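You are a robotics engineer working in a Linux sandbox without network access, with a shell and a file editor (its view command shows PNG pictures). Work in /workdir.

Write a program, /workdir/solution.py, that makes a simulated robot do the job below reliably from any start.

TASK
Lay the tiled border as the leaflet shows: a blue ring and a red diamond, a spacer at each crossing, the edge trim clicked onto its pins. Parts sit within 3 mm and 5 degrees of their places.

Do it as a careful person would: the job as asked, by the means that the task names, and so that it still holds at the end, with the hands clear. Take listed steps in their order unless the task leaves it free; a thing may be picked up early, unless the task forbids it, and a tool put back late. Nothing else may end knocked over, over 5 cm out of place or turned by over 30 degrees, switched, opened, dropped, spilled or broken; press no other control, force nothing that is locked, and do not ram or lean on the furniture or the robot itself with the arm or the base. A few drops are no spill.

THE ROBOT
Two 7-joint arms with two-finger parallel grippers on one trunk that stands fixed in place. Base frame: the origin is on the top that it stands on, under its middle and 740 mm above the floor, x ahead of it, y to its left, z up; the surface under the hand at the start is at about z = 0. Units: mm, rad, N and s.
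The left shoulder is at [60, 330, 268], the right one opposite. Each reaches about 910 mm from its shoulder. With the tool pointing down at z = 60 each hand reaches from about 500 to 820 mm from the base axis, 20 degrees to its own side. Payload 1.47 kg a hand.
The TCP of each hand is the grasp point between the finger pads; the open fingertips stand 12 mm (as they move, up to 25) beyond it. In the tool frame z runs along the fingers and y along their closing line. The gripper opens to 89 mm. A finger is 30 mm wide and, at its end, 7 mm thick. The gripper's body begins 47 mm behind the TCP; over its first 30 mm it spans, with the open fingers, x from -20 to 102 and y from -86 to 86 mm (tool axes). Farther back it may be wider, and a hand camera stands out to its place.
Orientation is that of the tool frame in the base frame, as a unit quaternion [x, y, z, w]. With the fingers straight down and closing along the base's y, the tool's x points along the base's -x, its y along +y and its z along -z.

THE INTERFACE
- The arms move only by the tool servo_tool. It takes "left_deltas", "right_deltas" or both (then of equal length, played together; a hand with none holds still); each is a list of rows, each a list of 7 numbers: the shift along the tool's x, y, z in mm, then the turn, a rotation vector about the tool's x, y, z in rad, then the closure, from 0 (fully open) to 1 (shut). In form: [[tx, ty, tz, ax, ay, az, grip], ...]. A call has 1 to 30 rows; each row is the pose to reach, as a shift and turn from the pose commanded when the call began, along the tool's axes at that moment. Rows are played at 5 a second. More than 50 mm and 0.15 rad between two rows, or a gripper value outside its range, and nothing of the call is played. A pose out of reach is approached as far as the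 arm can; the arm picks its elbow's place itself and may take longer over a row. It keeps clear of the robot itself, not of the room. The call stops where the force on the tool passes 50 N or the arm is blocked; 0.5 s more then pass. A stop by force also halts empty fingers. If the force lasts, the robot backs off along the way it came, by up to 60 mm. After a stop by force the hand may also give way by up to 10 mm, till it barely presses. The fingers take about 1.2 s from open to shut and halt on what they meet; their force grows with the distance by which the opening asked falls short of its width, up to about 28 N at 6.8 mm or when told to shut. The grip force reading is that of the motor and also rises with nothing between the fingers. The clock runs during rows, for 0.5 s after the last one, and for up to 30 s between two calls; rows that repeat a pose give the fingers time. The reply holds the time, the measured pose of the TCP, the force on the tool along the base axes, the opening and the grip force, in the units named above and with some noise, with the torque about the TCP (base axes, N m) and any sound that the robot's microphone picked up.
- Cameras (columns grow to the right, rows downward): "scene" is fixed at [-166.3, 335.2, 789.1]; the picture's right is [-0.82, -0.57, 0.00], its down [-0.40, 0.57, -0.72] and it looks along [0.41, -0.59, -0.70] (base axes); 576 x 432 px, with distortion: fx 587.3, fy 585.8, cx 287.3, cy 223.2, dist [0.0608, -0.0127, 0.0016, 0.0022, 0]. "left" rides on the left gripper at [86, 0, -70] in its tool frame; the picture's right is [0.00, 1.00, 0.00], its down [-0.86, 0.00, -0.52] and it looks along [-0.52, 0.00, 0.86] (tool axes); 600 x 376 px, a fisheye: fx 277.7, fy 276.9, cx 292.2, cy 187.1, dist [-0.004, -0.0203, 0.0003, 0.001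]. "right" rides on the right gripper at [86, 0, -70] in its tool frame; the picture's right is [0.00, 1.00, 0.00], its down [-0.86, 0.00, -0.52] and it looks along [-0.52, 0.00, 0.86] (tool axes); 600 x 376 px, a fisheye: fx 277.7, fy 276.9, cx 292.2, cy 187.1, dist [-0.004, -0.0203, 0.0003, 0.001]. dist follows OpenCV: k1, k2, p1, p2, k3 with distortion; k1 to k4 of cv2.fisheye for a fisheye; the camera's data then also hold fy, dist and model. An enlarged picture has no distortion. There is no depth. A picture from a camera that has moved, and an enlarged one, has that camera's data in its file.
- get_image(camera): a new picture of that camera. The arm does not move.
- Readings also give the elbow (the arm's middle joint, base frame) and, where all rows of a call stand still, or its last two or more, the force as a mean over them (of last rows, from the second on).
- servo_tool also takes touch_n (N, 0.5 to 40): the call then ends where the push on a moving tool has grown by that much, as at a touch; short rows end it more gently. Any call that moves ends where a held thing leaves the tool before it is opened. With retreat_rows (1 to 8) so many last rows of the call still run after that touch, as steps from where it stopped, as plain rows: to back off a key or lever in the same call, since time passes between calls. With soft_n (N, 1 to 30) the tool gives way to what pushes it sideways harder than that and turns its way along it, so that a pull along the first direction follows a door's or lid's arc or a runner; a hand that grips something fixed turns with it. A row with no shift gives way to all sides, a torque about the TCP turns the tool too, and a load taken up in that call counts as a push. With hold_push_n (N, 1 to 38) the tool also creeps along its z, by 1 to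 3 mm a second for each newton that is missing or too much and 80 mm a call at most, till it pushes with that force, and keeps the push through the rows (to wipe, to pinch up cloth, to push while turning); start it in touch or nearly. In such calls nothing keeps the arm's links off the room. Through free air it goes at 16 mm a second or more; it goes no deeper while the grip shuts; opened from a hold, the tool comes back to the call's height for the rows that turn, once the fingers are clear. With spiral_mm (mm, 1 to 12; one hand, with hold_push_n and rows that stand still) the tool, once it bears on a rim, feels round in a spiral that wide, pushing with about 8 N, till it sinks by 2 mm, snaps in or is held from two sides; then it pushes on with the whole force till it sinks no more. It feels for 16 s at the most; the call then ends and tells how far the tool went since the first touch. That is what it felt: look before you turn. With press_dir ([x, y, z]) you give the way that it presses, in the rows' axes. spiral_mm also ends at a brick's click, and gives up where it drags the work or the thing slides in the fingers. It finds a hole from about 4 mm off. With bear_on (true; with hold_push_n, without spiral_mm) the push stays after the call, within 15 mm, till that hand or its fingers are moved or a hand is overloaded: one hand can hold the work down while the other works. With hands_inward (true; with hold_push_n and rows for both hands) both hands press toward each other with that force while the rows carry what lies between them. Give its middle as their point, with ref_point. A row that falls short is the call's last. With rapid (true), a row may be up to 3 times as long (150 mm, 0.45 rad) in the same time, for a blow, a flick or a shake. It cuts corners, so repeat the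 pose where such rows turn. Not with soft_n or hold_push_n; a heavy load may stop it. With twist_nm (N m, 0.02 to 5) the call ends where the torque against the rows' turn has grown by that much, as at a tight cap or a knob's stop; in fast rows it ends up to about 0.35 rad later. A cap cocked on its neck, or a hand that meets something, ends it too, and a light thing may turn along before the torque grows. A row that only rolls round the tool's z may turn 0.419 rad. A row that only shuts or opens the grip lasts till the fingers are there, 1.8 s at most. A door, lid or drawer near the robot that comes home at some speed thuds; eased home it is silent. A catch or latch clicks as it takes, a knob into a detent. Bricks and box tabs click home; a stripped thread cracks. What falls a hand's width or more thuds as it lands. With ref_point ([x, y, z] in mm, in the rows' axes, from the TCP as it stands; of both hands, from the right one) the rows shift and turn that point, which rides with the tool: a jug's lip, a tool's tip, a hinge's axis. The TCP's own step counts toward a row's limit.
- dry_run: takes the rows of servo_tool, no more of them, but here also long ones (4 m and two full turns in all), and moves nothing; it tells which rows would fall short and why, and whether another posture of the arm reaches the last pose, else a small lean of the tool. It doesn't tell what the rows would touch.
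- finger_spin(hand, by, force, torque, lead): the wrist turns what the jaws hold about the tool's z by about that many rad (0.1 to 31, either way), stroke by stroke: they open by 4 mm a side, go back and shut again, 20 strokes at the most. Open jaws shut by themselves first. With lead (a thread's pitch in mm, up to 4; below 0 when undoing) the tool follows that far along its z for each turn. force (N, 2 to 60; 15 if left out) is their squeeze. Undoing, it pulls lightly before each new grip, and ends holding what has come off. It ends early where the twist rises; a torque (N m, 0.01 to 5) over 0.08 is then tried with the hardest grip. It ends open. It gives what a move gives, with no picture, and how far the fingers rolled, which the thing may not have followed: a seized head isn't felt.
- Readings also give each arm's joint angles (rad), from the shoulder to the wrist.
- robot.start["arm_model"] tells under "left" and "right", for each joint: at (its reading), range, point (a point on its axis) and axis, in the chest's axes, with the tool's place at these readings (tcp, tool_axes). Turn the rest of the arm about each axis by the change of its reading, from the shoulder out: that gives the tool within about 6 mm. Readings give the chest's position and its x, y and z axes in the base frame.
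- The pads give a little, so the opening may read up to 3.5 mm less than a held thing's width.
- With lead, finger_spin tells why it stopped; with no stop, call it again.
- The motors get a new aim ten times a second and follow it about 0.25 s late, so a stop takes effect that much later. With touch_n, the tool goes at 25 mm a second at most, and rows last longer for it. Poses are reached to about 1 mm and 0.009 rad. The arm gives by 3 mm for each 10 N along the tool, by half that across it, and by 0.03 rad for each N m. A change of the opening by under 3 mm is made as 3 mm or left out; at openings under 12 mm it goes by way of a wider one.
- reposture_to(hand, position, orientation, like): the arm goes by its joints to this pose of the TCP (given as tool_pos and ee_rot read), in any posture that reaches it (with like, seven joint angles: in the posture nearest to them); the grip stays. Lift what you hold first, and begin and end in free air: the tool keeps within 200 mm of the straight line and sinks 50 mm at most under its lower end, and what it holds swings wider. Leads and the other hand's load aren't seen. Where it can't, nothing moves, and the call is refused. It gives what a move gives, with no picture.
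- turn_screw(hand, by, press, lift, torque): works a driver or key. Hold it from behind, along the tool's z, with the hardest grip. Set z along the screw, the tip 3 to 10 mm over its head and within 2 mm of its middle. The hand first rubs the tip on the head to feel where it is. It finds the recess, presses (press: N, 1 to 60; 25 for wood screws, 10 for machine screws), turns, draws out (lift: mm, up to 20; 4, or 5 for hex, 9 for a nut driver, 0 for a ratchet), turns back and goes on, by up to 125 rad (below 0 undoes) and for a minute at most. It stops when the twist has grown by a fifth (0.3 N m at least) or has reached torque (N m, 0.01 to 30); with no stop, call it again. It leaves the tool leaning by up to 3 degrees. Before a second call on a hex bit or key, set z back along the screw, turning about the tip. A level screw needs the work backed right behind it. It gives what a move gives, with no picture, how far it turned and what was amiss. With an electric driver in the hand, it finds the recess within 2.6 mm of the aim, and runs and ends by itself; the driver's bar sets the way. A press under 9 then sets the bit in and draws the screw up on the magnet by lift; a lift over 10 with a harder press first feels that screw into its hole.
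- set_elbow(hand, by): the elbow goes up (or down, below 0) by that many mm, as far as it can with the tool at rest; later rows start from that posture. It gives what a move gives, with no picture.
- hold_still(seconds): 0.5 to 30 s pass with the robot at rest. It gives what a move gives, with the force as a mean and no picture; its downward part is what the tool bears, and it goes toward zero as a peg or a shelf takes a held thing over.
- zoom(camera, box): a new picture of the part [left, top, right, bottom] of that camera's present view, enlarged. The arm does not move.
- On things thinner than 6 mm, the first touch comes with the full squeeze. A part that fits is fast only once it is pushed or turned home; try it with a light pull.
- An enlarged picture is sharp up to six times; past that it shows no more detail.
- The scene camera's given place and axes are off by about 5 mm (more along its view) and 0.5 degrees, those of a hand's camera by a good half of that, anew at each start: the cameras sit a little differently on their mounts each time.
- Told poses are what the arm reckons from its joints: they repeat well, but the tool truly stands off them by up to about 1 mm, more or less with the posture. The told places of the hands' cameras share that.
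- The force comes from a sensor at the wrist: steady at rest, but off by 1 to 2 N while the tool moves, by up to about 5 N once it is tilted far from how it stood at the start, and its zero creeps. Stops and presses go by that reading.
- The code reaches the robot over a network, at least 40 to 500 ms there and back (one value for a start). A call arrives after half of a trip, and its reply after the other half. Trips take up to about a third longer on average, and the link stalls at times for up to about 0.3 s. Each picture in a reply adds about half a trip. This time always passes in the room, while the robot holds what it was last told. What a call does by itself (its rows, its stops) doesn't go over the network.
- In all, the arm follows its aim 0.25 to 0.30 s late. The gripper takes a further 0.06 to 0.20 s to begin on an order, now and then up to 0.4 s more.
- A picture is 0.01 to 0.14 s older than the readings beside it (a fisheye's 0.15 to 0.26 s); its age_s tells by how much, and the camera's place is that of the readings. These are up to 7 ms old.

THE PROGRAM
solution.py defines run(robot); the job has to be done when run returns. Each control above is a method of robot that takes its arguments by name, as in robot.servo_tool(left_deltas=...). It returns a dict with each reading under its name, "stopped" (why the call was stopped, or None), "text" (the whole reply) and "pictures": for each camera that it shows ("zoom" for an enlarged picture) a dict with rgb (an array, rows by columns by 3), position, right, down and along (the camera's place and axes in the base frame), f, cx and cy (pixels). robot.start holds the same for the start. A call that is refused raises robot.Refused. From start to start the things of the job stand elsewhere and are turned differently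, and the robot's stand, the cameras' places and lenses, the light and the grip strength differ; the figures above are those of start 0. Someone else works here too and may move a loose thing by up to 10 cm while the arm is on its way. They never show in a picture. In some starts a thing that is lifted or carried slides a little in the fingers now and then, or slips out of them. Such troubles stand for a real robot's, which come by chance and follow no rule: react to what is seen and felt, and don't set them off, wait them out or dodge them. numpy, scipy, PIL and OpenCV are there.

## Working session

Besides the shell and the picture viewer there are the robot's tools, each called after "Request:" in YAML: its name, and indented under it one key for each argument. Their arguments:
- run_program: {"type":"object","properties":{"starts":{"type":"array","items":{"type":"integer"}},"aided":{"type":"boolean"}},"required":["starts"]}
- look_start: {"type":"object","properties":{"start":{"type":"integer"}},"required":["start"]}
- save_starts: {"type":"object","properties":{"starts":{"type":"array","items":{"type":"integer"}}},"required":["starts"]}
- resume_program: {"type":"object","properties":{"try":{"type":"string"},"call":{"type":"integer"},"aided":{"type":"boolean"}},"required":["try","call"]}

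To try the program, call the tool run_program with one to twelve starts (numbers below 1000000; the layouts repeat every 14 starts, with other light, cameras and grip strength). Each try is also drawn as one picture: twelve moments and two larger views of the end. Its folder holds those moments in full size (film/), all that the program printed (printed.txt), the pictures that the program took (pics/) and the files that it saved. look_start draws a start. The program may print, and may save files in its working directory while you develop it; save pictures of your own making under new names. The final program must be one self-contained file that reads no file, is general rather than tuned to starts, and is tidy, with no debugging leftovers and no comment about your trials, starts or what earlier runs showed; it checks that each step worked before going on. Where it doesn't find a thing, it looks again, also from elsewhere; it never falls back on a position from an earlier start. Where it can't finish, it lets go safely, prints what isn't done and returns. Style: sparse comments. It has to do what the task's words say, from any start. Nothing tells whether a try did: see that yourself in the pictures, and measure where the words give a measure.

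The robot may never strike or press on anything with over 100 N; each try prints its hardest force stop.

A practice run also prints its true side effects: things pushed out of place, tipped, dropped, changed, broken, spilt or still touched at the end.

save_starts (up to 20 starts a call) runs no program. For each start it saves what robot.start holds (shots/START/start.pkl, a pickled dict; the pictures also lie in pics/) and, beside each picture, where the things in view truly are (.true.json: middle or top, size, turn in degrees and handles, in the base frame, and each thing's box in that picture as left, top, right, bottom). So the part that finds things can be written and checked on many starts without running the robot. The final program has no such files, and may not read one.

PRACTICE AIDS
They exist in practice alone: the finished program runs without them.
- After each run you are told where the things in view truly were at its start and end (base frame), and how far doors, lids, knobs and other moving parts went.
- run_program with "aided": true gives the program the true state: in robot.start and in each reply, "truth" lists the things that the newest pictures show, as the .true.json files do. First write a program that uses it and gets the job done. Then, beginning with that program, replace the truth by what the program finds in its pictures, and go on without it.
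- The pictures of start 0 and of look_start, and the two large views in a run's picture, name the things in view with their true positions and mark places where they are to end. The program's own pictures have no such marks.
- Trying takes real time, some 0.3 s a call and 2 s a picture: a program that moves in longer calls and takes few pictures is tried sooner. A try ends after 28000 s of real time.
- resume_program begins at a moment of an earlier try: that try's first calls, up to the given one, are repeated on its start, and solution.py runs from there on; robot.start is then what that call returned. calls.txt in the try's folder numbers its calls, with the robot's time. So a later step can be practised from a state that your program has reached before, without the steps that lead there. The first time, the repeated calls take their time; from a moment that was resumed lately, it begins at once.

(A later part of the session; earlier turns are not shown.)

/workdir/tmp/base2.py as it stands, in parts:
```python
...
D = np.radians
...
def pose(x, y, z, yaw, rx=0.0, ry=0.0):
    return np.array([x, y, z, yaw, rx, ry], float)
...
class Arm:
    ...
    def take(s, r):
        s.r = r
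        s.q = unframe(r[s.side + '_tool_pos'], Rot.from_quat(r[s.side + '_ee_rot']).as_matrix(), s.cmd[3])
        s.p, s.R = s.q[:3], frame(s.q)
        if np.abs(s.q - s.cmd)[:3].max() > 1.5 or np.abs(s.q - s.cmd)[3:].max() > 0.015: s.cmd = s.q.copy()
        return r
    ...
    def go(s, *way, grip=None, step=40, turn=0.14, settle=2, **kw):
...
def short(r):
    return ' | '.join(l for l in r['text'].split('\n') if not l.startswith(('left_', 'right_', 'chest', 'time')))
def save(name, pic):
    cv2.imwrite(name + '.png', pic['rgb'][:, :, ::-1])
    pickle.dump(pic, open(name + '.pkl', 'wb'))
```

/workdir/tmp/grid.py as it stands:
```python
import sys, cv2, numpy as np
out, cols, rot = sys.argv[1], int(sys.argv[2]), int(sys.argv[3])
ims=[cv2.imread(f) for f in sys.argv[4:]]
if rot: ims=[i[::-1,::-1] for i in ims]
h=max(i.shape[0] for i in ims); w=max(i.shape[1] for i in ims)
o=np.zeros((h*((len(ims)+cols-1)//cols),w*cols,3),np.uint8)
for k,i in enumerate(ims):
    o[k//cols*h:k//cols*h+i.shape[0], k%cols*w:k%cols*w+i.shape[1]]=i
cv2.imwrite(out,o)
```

```bash
cd /workdir
cat > tmp/ortho.py <<'E'
import pickle,glob,cv2,numpy as np,sys
def project(pic,P):
    q=(P-pic['position'])@np.c_[pic['right'],pic['down'],pic['along']]
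    r=np.hypot(q[...,0],q[...,1])+1e-9;th=np.arctan2(r,q[...,2]);k=pic['dist']
    td=th*(1+k[0]*th**2+k[1]*th**4+k[2]*th**6+k[3]*th**8)
    return pic['cx']+pic['f']*td*q[...,0]/r,pic['cy']+pic['fy']*td*q[...,1]/r
X,Y=np.meshgrid(np.arange(700,-20,-2.),np.arange(300,-780,-2.),indexing='ij')
def ortho(pic,z=12):
    u,v=project(pic,np.dstack([X,Y,X*0+z]));return cv2.remap(pic['rgb'],u.astype('f'),v.astype('f'),cv2.INTER_LINEAR)[:,:,::-1].copy()
s=sys.argv[1]
V=pickle.load(open(glob.glob(f'runs/00[78]_start{s}/views.pkl')[0],'rb'))
ims=[]
for n,p in V.items():
    o=ortho(p);cv2.putText(o,n,(5,25),0,0.9,(0,255,255),2);ims.append(o)
ims+=[ims[0]*0]*2
cv2.imwrite('tmp/g1.png',np.vstack([np.hstack(ims[k:k+3]) for k in (0,3,6)]))
E
python3 tmp/ortho.py 18; cat runs/007_start18/log.txt
```

```text
A right [ 299.9 -620.6  250.3] yaw 90.0 j [-0.742, -0.33, -0.124, 2.307, -0.045, 1.162, 0.73] elbow [22.0, -303.9, 561.9]
E left [ 300.5 -120.1  249.6] yaw 89.8 j [0.75, 0.131, 0.351, 1.831, -0.047, 1.19, -0.457] elbow [111.0, 257.9, 551.8]
G left [ 3.003e+02 -2.000e-01  2.499e+02] yaw 179.9 j [0.621, -0.227, 0.298, 2.204, 0.07, 1.157, 0.881] elbow [37.2, 327.0, 565.1]
F left [ 299.9 -100.7  249.9] yaw 269.9 j [0.609, 0.073, 0.468, 1.901, -0.037, 1.18, 2.66] elbow [102.0, 272.2, 557.0]
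B right [ 299.5 -400.1  250. ] yaw 90.0 j [-0.559, -0.836, 0.211, 2.634, 0.159, 1.335, 1.119] elbow [-89.1, -223.9, 503.1]
D right [ 320.1 -329.9  250.4] yaw 179.9 j [-0.051, -0.777, 0.04, 2.618, 0.03, 1.295, -0.028] elbow [-108.1, -318.8, 514.0]
C right [ 299.9 -329.6  250.6] yaw 270.1 j [0.365, -0.895, -0.274, 2.651, -0.215, 1.372, -1.339] elbow [-118.9, -414.0, 491.0]
```

View /workdir/tmp/g1.png

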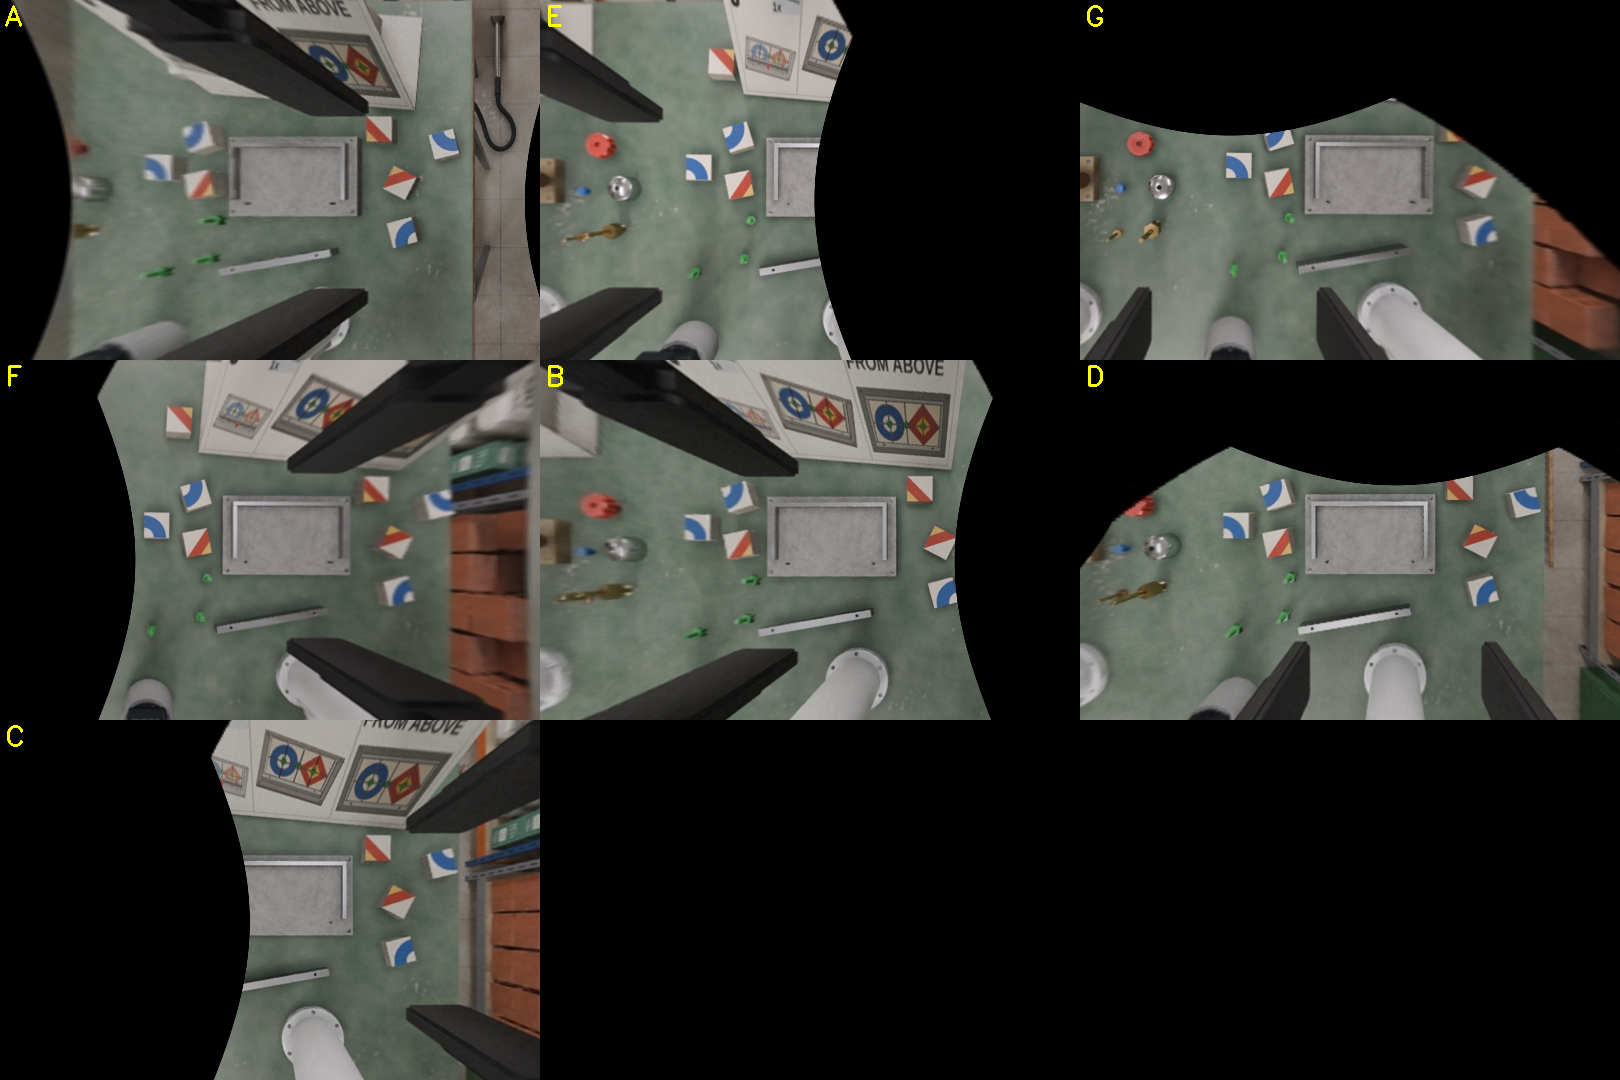

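```bash
cd /workdir; cat >> tmp/base2.py <<'E'
CAM_P = np.array([86.0, 0, -70])
CAM_R = np.array([[0, 1, 0], [-0.8552, 0, -0.5184], [-0.5184, 0, 0.8552]]).T
PICS = {}
def fish_px(arm, P):
    pic = arm.robot.start['pictures'][arm.side]
    q = (np.atleast_2d(P) - (arm.p + arm.R @ CAM_P)) @ (arm.R @ CAM_R)
    r = np.hypot(q[:, 0], q[:, 1]); th = np.arctan2(r, q[:, 2]); k = pic['dist']
    td = th * (1 + k[0]*th**2 + k[1]*th**4 + k[2]*th**6 + k[3]*th**8)
    return np.c_[pic['cx'] + pic['f'] * td * q[:, 0] / r, pic['cy'] + pic['fy'] * td * q[:, 1] / r]
def snap(arm, name, c=None, h=None):
    if c is None: pic = arm.robot.get_image(camera=arm.side)['pictures'][arm.side]
    else:
        P = np.array(c, float) + np.array(h, float) * np.array([[a, b, d] for a in (-1, 0, 1) for b in (-1, 0, 1) for d in (-1, 1)])
        u = fish_px(arm, P)
        b = [max(0, u[:, 0].min()), max(0, u[:, 1].min()), min(600, u[:, 0].max()), min(376, u[:, 1].max())]
        pic = arm.robot.zoom(camera=arm.side, box=[int(v) for v in b])['pictures']['zoom']
    pic['q'] = arm.q.copy(); pic['opening'] = arm.r[arm.side + '_opening']; pic['side'] = arm.side
    save(name, pic)
def G(o): return 1 - (o + 0.3) / 88.9
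E
cat tmp/base2.py > solution.py; cat >> solution.py <<'E'
def run(robot):
    L, R = Arm(robot, 'left'), Arm(robot, 'right')
    log = open('log.txt', 'w')
    def say(t, a):
        r = a.r; s = a.side
        print(t, np.round(a.p, 1), 'F', r[s + '_ft_force'], 'T', r[s + '_wrist_torque'], 'o', r[s + '_opening'], r[s + '_grip_force'], short(r)[:160].split('| ' + s + ' joints')[0], file=log, flush=True)
    def still(a, t): a.take(robot.hold_still(seconds=0.6)); say(t, a)
    bx, by = 305.1, -230.8
    L.go(pose(320, -40, 330, 0), pose(320, 250, 330, D(90)))
    R.go(pose(330, -450, 250, D(30)), pose(305, -230, 170, D(88))); snap(R, 'cal0', [bx - 5, by, 12], [85, 135, 3])
    R.go(pose(305, -230, 170, D(180))); snap(R, 'cal1', [bx - 5, by, 12], [85, 135, 3])
    R.go(pose(305, -230, 170, D(270))); snap(R, 'cal2', [bx - 5, by, 12], [85, 135, 3])
    R.go(pose(381, -54, 75, D(260)), grip=G(62)); snap(R, 'blue_h', [381, -54, 10], [35, 35, 8])
    R.go(pose(285, -420, 75, D(88))); snap(R, 'red_h', [285, -420, 10], [35, 35, 8])
    R.go(pose(285, -420, 33, D(88)), step=15); say('down', R)
    R.go(R.cmd, grip=1.0, settle=0); say('shut', R); still(R, 'held')
    R.go(pose(285, -420, 70, D(88)), step=20); still(R, 'lifted')
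    R.go(pose(bx + 26, by - 79, 70, D(90)), step=30); R.go(pose(bx + 24, by - 77, 57, D(90)), step=6); still(R, 'hover')
    snap(R, 'red_in', R.p - [0, 0, 22], [35, 35, 8]); snap(R, 'red_inw'); snap(R, 'red_inz', [bx - 5, by - 60, 12], [85, 85, 3])
    R.go(pose(bx + 24, by - 77, 47, D(90)), step=5)
    R.go(pose(bx + 24, by - 77, 41, D(90)), step=2, touch_n=3); say('touch', R); still(R, 'touch2')
    snap(R, 'red_set', R.p - [0, 0, 22], [35, 35, 8])
    R.go(R.cmd, grip=G(56), settle=2); say('open', R)
    snap(R, 'red_rel', R.p - [0, 0, 22], [35, 35, 8])
    R.go(R.cmd + pose(0, 0, 20, 0), step=8); R.go(R.cmd, grip=G(20), settle=2)
    home = R.cmd.copy()
    snap(R, 'drag0', [bx + 24, by - 77, 22], [35, 35, 8])
    for k, (d, depth) in enumerate([(pose(-3, 0, 0, 0), 0.6), (pose(0, 3, 0, 0), 1.2), (pose(0, 0, 0, D(3)), 1.2), (pose(-1.5, 1.5, 0, 0), 2.0)]):
        R.go(pose(*home[:2], 57, home[3]), step=4)
        R.go(pose(*home[:2], 49, home[3]), step=2, touch_n=2); say('top', R)
        R.go(R.cmd + pose(0, 0, 2, 0), R.cmd - pose(0, 0, depth, 0), step=3, settle=3); say('press', R)
        R.go(R.cmd + d, step=3, settle=3); say('drag', R)
        R.go(R.cmd + pose(0, 0, 4, 0), home, step=5)
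        snap(R, f'drag{k+1}', [bx + 24, by - 77, 22], [35, 35, 8])
    R.go(pose(300, -400, 250, D(90)), pose(200, -650, 300, D(90)))
    L.go(pose(300, -150, 170, D(90)), pose(305, -230, 170, D(90))); snap(L, 'lcal0', [bx - 5, by, 12], [85, 135, 3])
    L.go(pose(305, -230, 170, D(180))); snap(L, 'lcal1', [bx - 5, by, 12], [85, 135, 3])
    L.go(pose(305, -230, 170, D(262))); snap(L, 'lcal2', [bx - 5, by, 12], [85, 135, 3])
    y = D(252); off = 7 * np.array([np.cos(y), np.sin(y)])
    p = np.array([215, -47]) + off
    L.go(pose(*p, 75, y), grip=G(26)); snap(L, 'sp_h', [215, -47, 12], [16, 16, 14])
    L.go(pose(*p, 41, y), step=12); L.go(L.cmd, grip=1.0, settle=0); say('spshut', L)
    L.go(pose(*p, 80, y), step=20); still(L, 'splift')
    y = D(225); off = 7 * np.array([np.cos(y), np.sin(y)])
    L.go(pose(bx + off[0], by - 53 + off[1], 80, y)); L.go(L.cmd - pose(0, 0, 8, 0), step=4)
    snap(L, 'sp_in', [bx, by - 53, 40], [16, 16, 14]); snap(L, 'sp_inw')
    L.go(pose(*p, 80, D(252))); L.go(pose(*p, 45, D(252)), step=10); L.go(pose(*p, 38, D(252)), step=2, touch_n=2); say('spset', L)
    L.go(L.cmd, grip=G(26), settle=2); L.go(pose(*p, 80, D(252)), step=20)
    y = D(266)
    L.go(pose(189, -198, 75, y), grip=G(30)); snap(L, 'tr_h', [189, -150, 12], [40, 75, 8]); snap(L, 'tr_hw')
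    L.go(pose(189, -198, 35.5, y), step=12); say('trdown', L); L.go(L.cmd, grip=1.0, settle=0); say('trshut', L)
    L.go(pose(189, -198, 70, y), step=15); still(L, 'trlift')
    y = D(270.25)
    L.go(pose(bx - 59, by, 70, y), step=20); L.go(pose(bx - 59, by, 59.5, y), step=4)
    snap(L, 'tr_in', [bx - 59, by + 60, 35], [35, 60, 8]); snap(L, 'tr_inw'); snap(L, 'tr_inh', [bx - 59, by + 85, 35], [15, 15, 8])
    L.go(pose(bx - 59, by, 49, y), step=2, touch_n=4); say('trtouch', L); still(L, 'tr2')
    snap(L, 'tr_set', [bx - 59, by + 60, 30], [35, 60, 8])
    L.go(L.cmd, grip=G(22), settle=2); L.go(pose(bx - 59, by, 70, y), step=10); L.go(L.cmd, grip=G(0.5), settle=2)
    snap(L, 'tr_rel', [bx - 59, by + 60, 30], [35, 60, 8])
    L.go(pose(bx - 59, by, 45, y), step=2, touch_n=3); say('trtop', L)
    for k in range(10):
        L.go(L.cmd - pose(0, 0, 1.5, 0), step=3, settle=3); say('push', L)
        if L.r['left_ft_force'][2] > 35: break
    L.go(pose(bx - 59, by, 100, y), step=10); snap(L, 'tr_end', [bx - 59, by + 60, 30], [35, 60, 8])
E
```

```text
(no output)
```

Request:
run_program:
  starts: [0]

```text
start 0: the program ran to its end; ended at 166 s after 110 calls; force stops 0; side effects: none; picture: runs/010_start0/film.png
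truly, at the start (base frame, mm): blue cement tile middle [381.0, -54.0, 8.0], turned -10.0 degrees; blue cement tile middle [215.0, -500.0, 8.0], turned -68.0 degrees; blue cement tile middle [271.0, 63.0, 8.0], turned 74.0 degrees; blue cement tile middle [194.0, -414.0, 8.0], turned -179.0 degrees; red cement tile middle [402.0, -422.0, 8.0], turned 85.0 degrees; red cement tile middle [289.0, -38.0, 8.0], turned 157.0 degrees; red cement tile middle [285.0, -420.0, 8.0], turned -2.0 degrees; red cement tile middle [383.0, 71.0, 8.0], turned -107.0 degrees; green cross spacer middle [143.0, -113.0, 13.0], turned -90.0 degrees; green cross spacer middle [117.0, -57.0, 13.0], turned -96.0 degrees; green cross spacer middle [215.0, -47.0, 13.0], turned -63.0 degrees; front edge trim middle [189.0, -198.0, 8.0], turned -94.0 degrees; leaflet middle [562.0, -228.0, 133.0], turned -92.0 degrees; chrome cover dome middle [275.0, 190.0, 12.0], turned -90.0 degrees; red handwheel middle [360.0, 230.0, 11.0], turned -90.0 degrees; brass bonnet middle [190.0, 205.0, 29.0], turned -90.0 degrees
truly, at the end (base frame, mm): blue cement tile middle [381.0, -54.0, 8.0], turned -10.0 degrees; blue cement tile middle [215.0, -500.0, 8.0], turned -68.0 degrees; blue cement tile middle [271.0, 63.0, 8.0], turned 74.0 degrees; blue cement tile middle [194.0, -414.0, 8.0], turned -179.0 degrees; red cement tile middle [402.0, -422.0, 8.0], turned 85.0 degrees; red cement tile middle [289.0, -38.0, 8.0], turned 157.0 degrees; red cement tile middle [325.0, -304.0, 20.0], turned 1.0 degrees; green cross spacer middle [143.0, -113.0, 13.0], turned -90.0 degrees; green cross spacer middle [117.0, -57.0, 13.0], turned -96.0 degrees; green cross spacer middle [224.0, 24.0, 13.0], turned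 -74.0 degrees; front edge trim middle [245.0, -230.0, 21.0], turned -90.0 degrees; leaflet middle [562.0, -228.0, 133.0], turned -92.0 degrees; brass bonnet middle [190.0, 205.0, 29.0], turned -90.0 degrees
STOP right joints allow a turn about the tool's z of: [1.92, -5.411] | stopped in row 3 (right hand): the force on the tool changed by as much as was asked; the commanded pose now lies on the row's line, as far along as the tool got
STOP right joints allow a turn about the tool's z of: [1.92, -5.411] | stopped in row 4 (right hand): the force on the tool changed by as much as was asked; the commanded pose now lies on the row's line, as far along as the tool got
STOP right joints allow a turn about the tool's z of: [1.92, -5.411] | stopped in row 4 (right hand): the force on the tool changed by as much as was asked; the commanded pose now lies on the row's line, as far along as the tool got
STOP right joints allow a turn about the tool's z of: [1.92, -5.411] | stopped in row 4 (right hand): the force on the tool changed by as much as was asked; the commanded pose now lies on the row's line, as far along as the tool got
STOP right joints allow a turn about the tool's z of: [1.92, -5.411] | stopped in row 4 (right hand): the force on the tool changed by as much as was asked; the commanded pose now lies on the row's line, as far along as the tool got
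STOP left joints allow a turn about the tool's z of: [6.283, -0.698] | stopped in row 11 (left hand): the force on the tool changed by as much as was asked; the commanded pose now lies on the row's line, as far along as the tool got
```

```bash
cd /workdir; R=$(ls -d runs/*_start0 | tail -1); echo $R; cut -c1-210 $R/log.txt;  python3 tmp/grid.py tmp/g1.png 3 0 $R/blue_h.png $R/red_in.png $R/red_inz.png $R/sp_in.png $R/tr_in.png $R/tr_end.png
```

```text
runs/010_start0
down [ 284.6 -419.9   32.9] F [-0.4, 0.3, 0.0] T [-0.05, -0.06, 0.0] o 61.9 0.1 right joints allow a turn about the tool's z of: [2.094, -5.061]
shut [ 284.8 -420.    33.1] F [-0.4, 0.4, 0.4] T [-0.05, -0.09, -0.01] o 50.0 26.8 right joints allow a turn about the tool's z of: [2.094, -5.061]
held [ 284.9 -420.    33.1] F [-0.3, 0.2, 0.4] T [-0.06, -0.08, -0.01] o 50.0 27.8 
lifted [ 284.2 -419.9   70. ] F [-0.1, 0.6, -0.7] T [-0.08, -0.01, 0.0] o 50.0 27.0 
hover [ 328.3 -308.2   57.1] F [-0.6, 0.3, -0.8] T [-0.03, -0.08, 0.0] o 50.0 27.2 
touch [ 329.2 -307.9   45. ] F [-0.6, -0.1, 0.5] T [0.01, -0.11, 0.0] o 50.0 27.1 right joints allow a turn about the tool's z of: [1.92, -5.411] | stopped in row 3 (right hand): the force on the tool changed b
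touch2 [ 329.2 -307.9   45. ] F [-0.3, 0.0, 0.3] T [-0.03, -0.12, 0.01] o 50.0 27.3 
open [ 329.1 -307.9   45. ] F [-0.3, 0.0, 0.3] T [0.01, -0.05, 0.0] o 56.3 0.0 right joints allow a turn about the tool's z of: [1.92, -5.411]
top [ 329.4 -308.    53.3] F [0.0, 0.5, 0.5] T [-0.08, -0.02, 0.0] o 20.3 0.1 right joints allow a turn about the tool's z of: [1.92, -5.411] | stopped in row 4 (right hand): the force on the tool changed by as
press [ 329.2 -308.    53.3] F [-0.8, 0.3, 2.5] T [-0.06, -0.03, 0.0] o 20.3 0.0 right joints allow a turn about the tool's z of: [1.92, -5.411]
drag [ 326.5 -307.6   53.4] F [1.1, 0.6, 2.6] T [0.06, -0.03, -0.01] o 19.9 0.0 right joints allow a turn about the tool's z of: [1.92, -5.411]
top [ 328.8 -308.3   53.5] F [-0.3, 0.1, 0.4] T [-0.02, -0.06, 0.0] o 20.3 0.0 right joints allow a turn about the tool's z of: [1.92, -5.411] | stopped in row 4 (right hand): the force on the tool changed by a
press [ 329.2 -308.3   53.3] F [-1.6, 0.3, 3.5] T [-0.06, -0.13, 0.0] o 19.9 0.0 right joints allow a turn about the tool's z of: [1.92, -5.411]
drag [ 328.6 -305.3   53.3] F [0.0, -1.2, 2.8] T [-0.1, -0.06, -0.01] o 20.3 0.1 right joints allow a turn about the tool's z of: [1.92, -5.411]
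top [ 329.6 -308.1   53.6] F [-0.4, 0.5, 1.1] T [-0.08, -0.04, 0.0] o 20.3 0.1 right joints allow a turn about the tool's z of: [1.92, -5.411] | stopped in row 4 (right hand): the force on the tool changed by a
press [ 329.5 -307.7   53.5] F [-1.1, 1.6, 3.2] T [-0.06, 0.02, -0.02] o 20.3 0.5 right joints allow a turn about the tool's z of: [1.92, -5.411]
drag [ 329.1 -307.7   53.5] F [-1.1, 1.0, 3.2] T [-0.1, 0.02, -0.03] o 20.3 0.6 right joints allow a turn about the tool's z of: [2.094, -5.411]
top [ 329.3 -307.2   53.4] F [-0.9, 0.0, 1.8] T [0.01, -0.15, 0.0] o 20.3 0.1 right joints allow a turn about the tool's z of: [1.92, -5.411] | stopped in row 4 (right hand): the force on the tool changed by as
press [ 329.6 -307.3   53.2] F [-0.7, 1.6, 5.4] T [0.03, -0.02, 0.02] o 19.9 0.0 right joints allow a turn about the tool's z of: [1.92, -5.411]
drag [ 329.2 -306.5   53.4] F [0.8, -1.3, 4.1] T [-0.02, -0.07, -0.01] o 19.9 0.0 right joints allow a turn about the tool's z of: [1.92, -5.411]
spshut [211.8 -54.   41.4] F [0.2, 0.5, 0.0] T [-0.07, 0.03, 0.0] o 0.0 21.9 left joints allow a turn about the tool's z of: [6.283, -0.698]
splift [211.8 -53.8  79.8] F [0.1, 0.4, -0.3] T [-0.06, 0.02, 0.0] o 0.0 21.6 
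spset [212.2 -54.   37.8] F [0.1, 0.3, 0.2] T [-0.04, 0.02, 0.0] o 0.0 21.8 left joints allow a turn about the tool's z of: [6.283, -0.698]
trdown [ 188.  -198.2   35.7] F [0.0, 0.1, -0.2] T [-0.02, 0.0, 0.0] o 30.1 0.0 left joints allow a turn about the tool's z of: [6.283, -0.698]
trshut [ 188.  -198.2   35.6] F [-0.3, 0.4, 1.0] T [0.19, -0.03, 0.01] o 14.0 28.0 left joints allow a turn about the tool's z of: [6.283, -0.698]
trlift [ 188.1 -197.3   70. ] F [-0.1, 0.0, -0.9] T [-0.01, -0.03, 0.01] o 14.0 27.5 
trtouch [ 245.7 -230.6   49.4] F [1.2, 2.0, 0.6] T [0.03, 0.04, 0.02] o 14.0 27.8 left joints allow a turn about the tool's z of: [6.283, -0.698]
tr2 [ 245.6 -230.6   49.5] F [1.3, 2.5, 0.6] T [0.01, 0.03, 0.01] o 14.0 27.6 
trtop [ 245.1 -231.2   54.1] F [0.0, 0.4, 0.3] T [-0.02, -0.03, 0.03] o 0.0 21.7 left joints allow a turn about the tool's z of: [6.283, -0.698] | stopped in row 11 (left hand): the force on the tool changed by
push [ 245.2 -231.4   54. ] F [0.1, 0.4, 2.3] T [-0.06, -0.03, 0.03] o 0.0 22.2 left joints allow a turn about the tool's z of: [6.283, -0.698]
push [ 245.4 -231.5   53.9] F [-0.7, 2.7, 6.0] T [-0.02, -0.03, 0.03] o 0.0 21.7 left joints allow a turn about the tool's z of: [6.283, -0.698]
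push [ 245.3 -231.5   53.9] F [-0.3, 2.0, 7.1] T [0.01, -0.03, 0.03] o 0.0 22.1 left joints allow a turn about the tool's z of: [6.283, -0.698]
push [ 245.4 -231.6   53.9] F [-0.9, 3.8, 10.5] T [0.06, -0.02, 0.03] o 0.0 21.8 left joints allow a turn about the tool's z of: [6.283, -0.698]
push [ 245.4 -231.6   53.8] F [-1.3, 5.0, 12.3] T [0.09, 0.0, 0.03] o 0.0 22.3 left joints allow a turn about the tool's z of: [6.283, -0.698]
push [ 245.5 -231.7   53.8] F [-2.0, 7.0, 15.8] T [0.15, 0.01, 0.03] o 0.0 21.8 left joints allow a turn about the tool's z of: [6.283, -0.698]
push [ 245.5 -231.7   53.8] F [-2.4, 8.3, 17.8] T [0.16, 0.02, 0.03] o 0.0 22.1 left joints allow a turn about the tool's z of: [6.283, -0.698]
push [ 245.5 -231.7   53.7] F [-3.1, 10.5, 21.4] T [0.23, 0.04, 0.03] o 0.0 22.4 left joints allow a turn about the tool's z of: [6.283, -0.698]
push [ 245.5 -231.7   53.7] F [-3.6, 11.7, 23.3] T [0.24, 0.05, 0.03] o 0.0 21.6 left joints allow a turn about the tool's z of: [6.283, -0.698]
push [ 245.6 -231.7   53.6] F [-4.3, 13.9, 26.8] T [0.26, 0.06, 0.04] o 0.0 21.9 left joints allow a turn about the tool's z of: [6.283, -0.698]
```

View /workdir/tmp/g1.png

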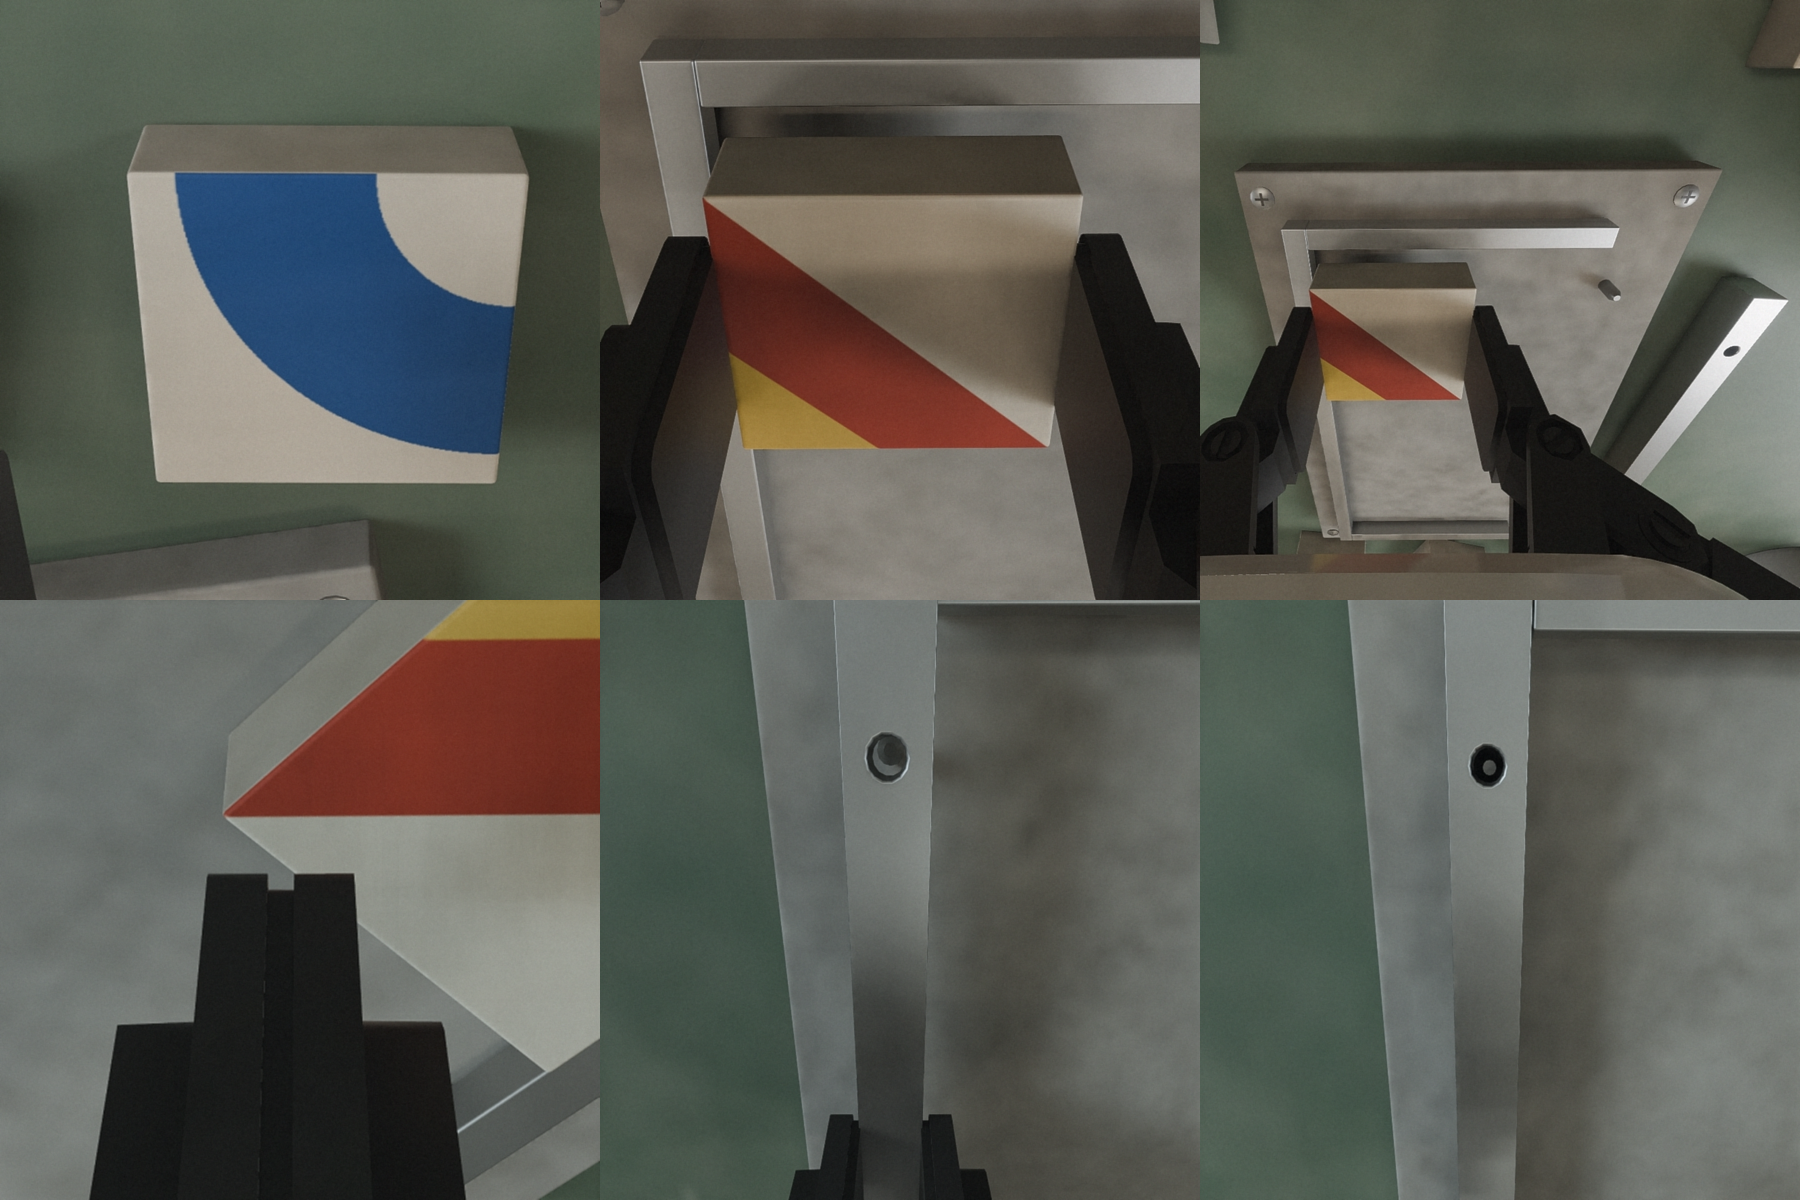

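```bash
cd /workdir; R=runs/010_start0; tail -18 $R/calls.txt | tr '\n' ';'; python3 tmp/grid.py tmp/g1.png 3 0 $R/sp_h.png $R/tr_inh.png $R/tr_inw.png
cat tmp/base2.py > solution.py; cat >> solution.py <<'E'
def run(robot):
    L = Arm(robot, 'left'); L.cmd[3] = D(270); L.take(robot.start); L.grip = 1.0
    def say(t, a):
        r = a.r; s = a.side
        print(t, r['time_s'], np.round(a.p, 1), 'F', r[s + '_ft_force'], 'T', r[s + '_wrist_torque'], '|'.join(x for x in short(r).split('|') if 'joints allow' not in x)[:200])
    say('start', L)
    for f in (20, 28, 33, 38):
        L.take(robot.servo_tool(left_deltas=[[0, 0, 0, 0, 0, 0, 1.0]] * 10, hold_push_n=f, soft_n=3)); say(f'hold {f}', L)
    print(L.r.keys())
    for k in range(12):
        L.go(L.cmd - pose(0, 0, 3, 0), step=3, settle=3, soft_n=3); say('push', L)
        if L.r['left_ft_force'][2] > 42 or L.r['stopped']: break
    L.go(L.q + pose(0, 0, 50, 0), step=10)
E
```

```text
93 139.0 s zoom;94 141.2 s servo_tool;95 143.0 s servo_tool;96 144.7 s servo_tool;97 144.9 s zoom;98 147.8 s servo_tool;99 149.3 s servo_tool;100 150.9 s servo_tool;101 152.5 s servo_tool;102 154.0 s servo_tool;103 155.6 s servo_tool;104 157.1 s servo_tool;105 158.7 s servo_tool;106 160.3 s servo_tool;107 161.8 s servo_tool;108 163.3 s servo_tool;109 165.5 s servo_tool;110 165.7 s zoom;
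```

View /workdir/tmp/g1.png

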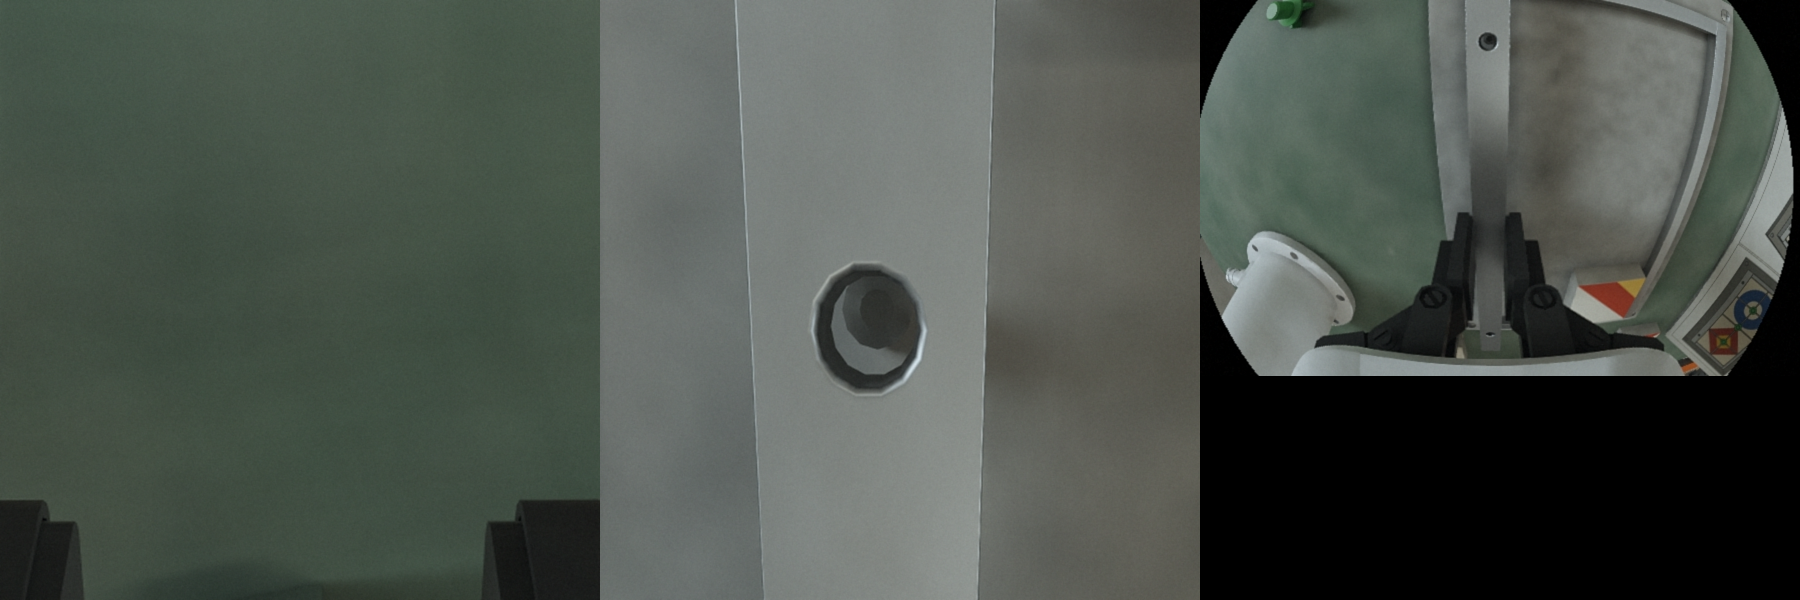

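Request:
resume_program:
  try: "runs/010_start0"
  call: 98

```text
start 0: the program ran to its end; ended at 180 s after 17 calls; force stops 0; side effects: none; picture: runs/011_start0/film.png
truly, at the start (base frame, mm): blue cement tile middle [381.0, -54.0, 8.0], turned -10.0 degrees; blue cement tile middle [215.0, -500.0, 8.0], turned -68.0 degrees; blue cement tile middle [271.0, 63.0, 8.0], turned 74.0 degrees; blue cement tile middle [194.0, -414.0, 8.0], turned -179.0 degrees; red cement tile middle [402.0, -422.0, 8.0], turned 85.0 degrees; red cement tile middle [289.0, -38.0, 8.0], turned 157.0 degrees; red cement tile middle [285.0, -420.0, 8.0], turned -2.0 degrees; red cement tile middle [383.0, 71.0, 8.0], turned -107.0 degrees; green cross spacer middle [143.0, -113.0, 13.0], turned -90.0 degrees; green cross spacer middle [117.0, -57.0, 13.0], turned -96.0 degrees; green cross spacer middle [215.0, -47.0, 13.0], turned -63.0 degrees; front edge trim middle [189.0, -198.0, 8.0], turned -94.0 degrees; leaflet middle [562.0, -228.0, 133.0], turned -92.0 degrees; chrome cover dome middle [275.0, 190.0, 12.0], turned -90.0 degrees; red handwheel middle [360.0, 230.0, 11.0], turned -90.0 degrees; brass bonnet middle [190.0, 205.0, 29.0], turned -90.0 degrees
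truly, at the end (base frame, mm): blue cement tile middle [381.0, -54.0, 8.0], turned -10.0 degrees; blue cement tile middle [215.0, -500.0, 8.0], turned -68.0 degrees; blue cement tile middle [271.0, 63.0, 8.0], turned 74.0 degrees; blue cement tile middle [194.0, -414.0, 8.0], turned -179.0 degrees; red cement tile middle [402.0, -422.0, 8.0], turned 85.0 degrees; red cement tile middle [289.0, -38.0, 8.0], turned 157.0 degrees; red cement tile middle [325.0, -304.0, 20.0], turned 1.0 degrees; red cement tile middle [383.0, 71.0, 8.0], turned -107.0 degrees; green cross spacer middle [143.0, -113.0, 13.0], turned -90.0 degrees; green cross spacer middle [117.0, -57.0, 13.0], turned -96.0 degrees; green cross spacer middle [224.0, 24.0, 13.0], turned -74.0 degrees; front edge trim middle [246.0, -230.0, 20.0], turned -90.0 degrees; leaflet middle [562.0, -228.0, 133.0], turned -92.0 degrees; chrome cover dome middle [275.0, 190.0, 12.0], turned -90.0 degrees; brass bonnet middle [190.0, 205.0, 29.0], turned -90.0 degrees
start 147.8 [ 244.9 -231.1   53.9] F [0.0, 0.4, 0.3] T [-0.02, -0.03, 0.03]  stopped in row 11 (left hand): the force on the tool changed by as much as was asked; the commanded pose now lies on the row's line, as far along as the tool got
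hold 20 150.5 [ 245.3 -231.5   53.5] F [-1.9, 3.9, 21.1] T [0.18, -0.04, 0.03] 
hold 28 153.3 [ 245.1 -230.8   52.5] F [-0.7, 1.4, 27.6] T [0.08, 0.02, 0.03]  heard: snap
hold 33 156.0 [ 245.1 -230.8   52.5] F [-0.6, 2.7, 34.5] T [0.11, 0.02, 0.01] 
hold 38 158.8 [ 245.  -230.8   52.5] F [-0.4, 0.2, 37.4] T [0.17, 0.0, 0.03] 
dict_keys(['stopped', 'text', 'time_s', 'left_tool_pos', 'left_ee_rot', 'left_ft_force', 'left_mean force', 'left_wrist_torque', 'left_opening', 'left_grip_force', 'left_joint angles', 'left_elbow', 'right_tool_pos', 'right_ee_rot', 'right_ft_force', 'right_mean force', 'right_wrist_torque', 'right_opening', 'right_grip_force', 'right_joint angles', 'right_elbow', "left joints allow a turn about the tool's z of", 'chest position', 'chest axes', 'pictures'])
push 160.3 [ 243.  -224.8   52.9] F [1.7, -3.2, 7.8] T [-0.18, -0.11, 0.07] 
push 161.9 [ 242.7 -224.2   53.1] F [0.9, -2.7, 3.5] T [-0.06, -0.01, 0.02] 
push 163.4 [ 242.7 -223.7   53.1] F [0.4, -2.2, 2.8] T [-0.05, -0.02, 0.01] 
push 165.0 [ 242.7 -223.7   53.1] F [-0.1, -1.2, 3.4] T [-0.03, 0.01, 0.01] 
push 166.5 [ 242.7 -223.7   53.1] F [0.6, -0.3, 3.7] T [-0.02, -0.01, 0.0] 
push 168.2 [ 242.6 -223.    52.9] F [0.6, -2.2, 2.8] T [-0.06, -0.01, 0.02] 
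push 169.7 [ 242.6 -223.    52.9] F [-0.1, -1.3, 3.3] T [-0.05, 0.01, 0.02] 
push 171.3 [ 242.6 -223.1   52.9] F [0.6, 0.0, 3.6] T [-0.06, 0.0, 0.01] 
push 172.8 [ 242.4 -222.5   52.9] F [0.5, -2.1, 2.8] T [-0.07, -0.01, 0.02] 
push 174.4 [ 242.4 -222.5   52.9] F [0.5, -0.3, 3.5] T [-0.03, -0.02, 0.01] 
push 175.9 [ 242.5 -222.5   52.9] F [-0.2, -1.3, 3.3] T [-0.05, -0.01, 0.03] 
push 177.5 [ 242.4 -222.2   52.9] F [1.1, -1.7, 2.7] T [-0.08, -0.05, 0.02]
```

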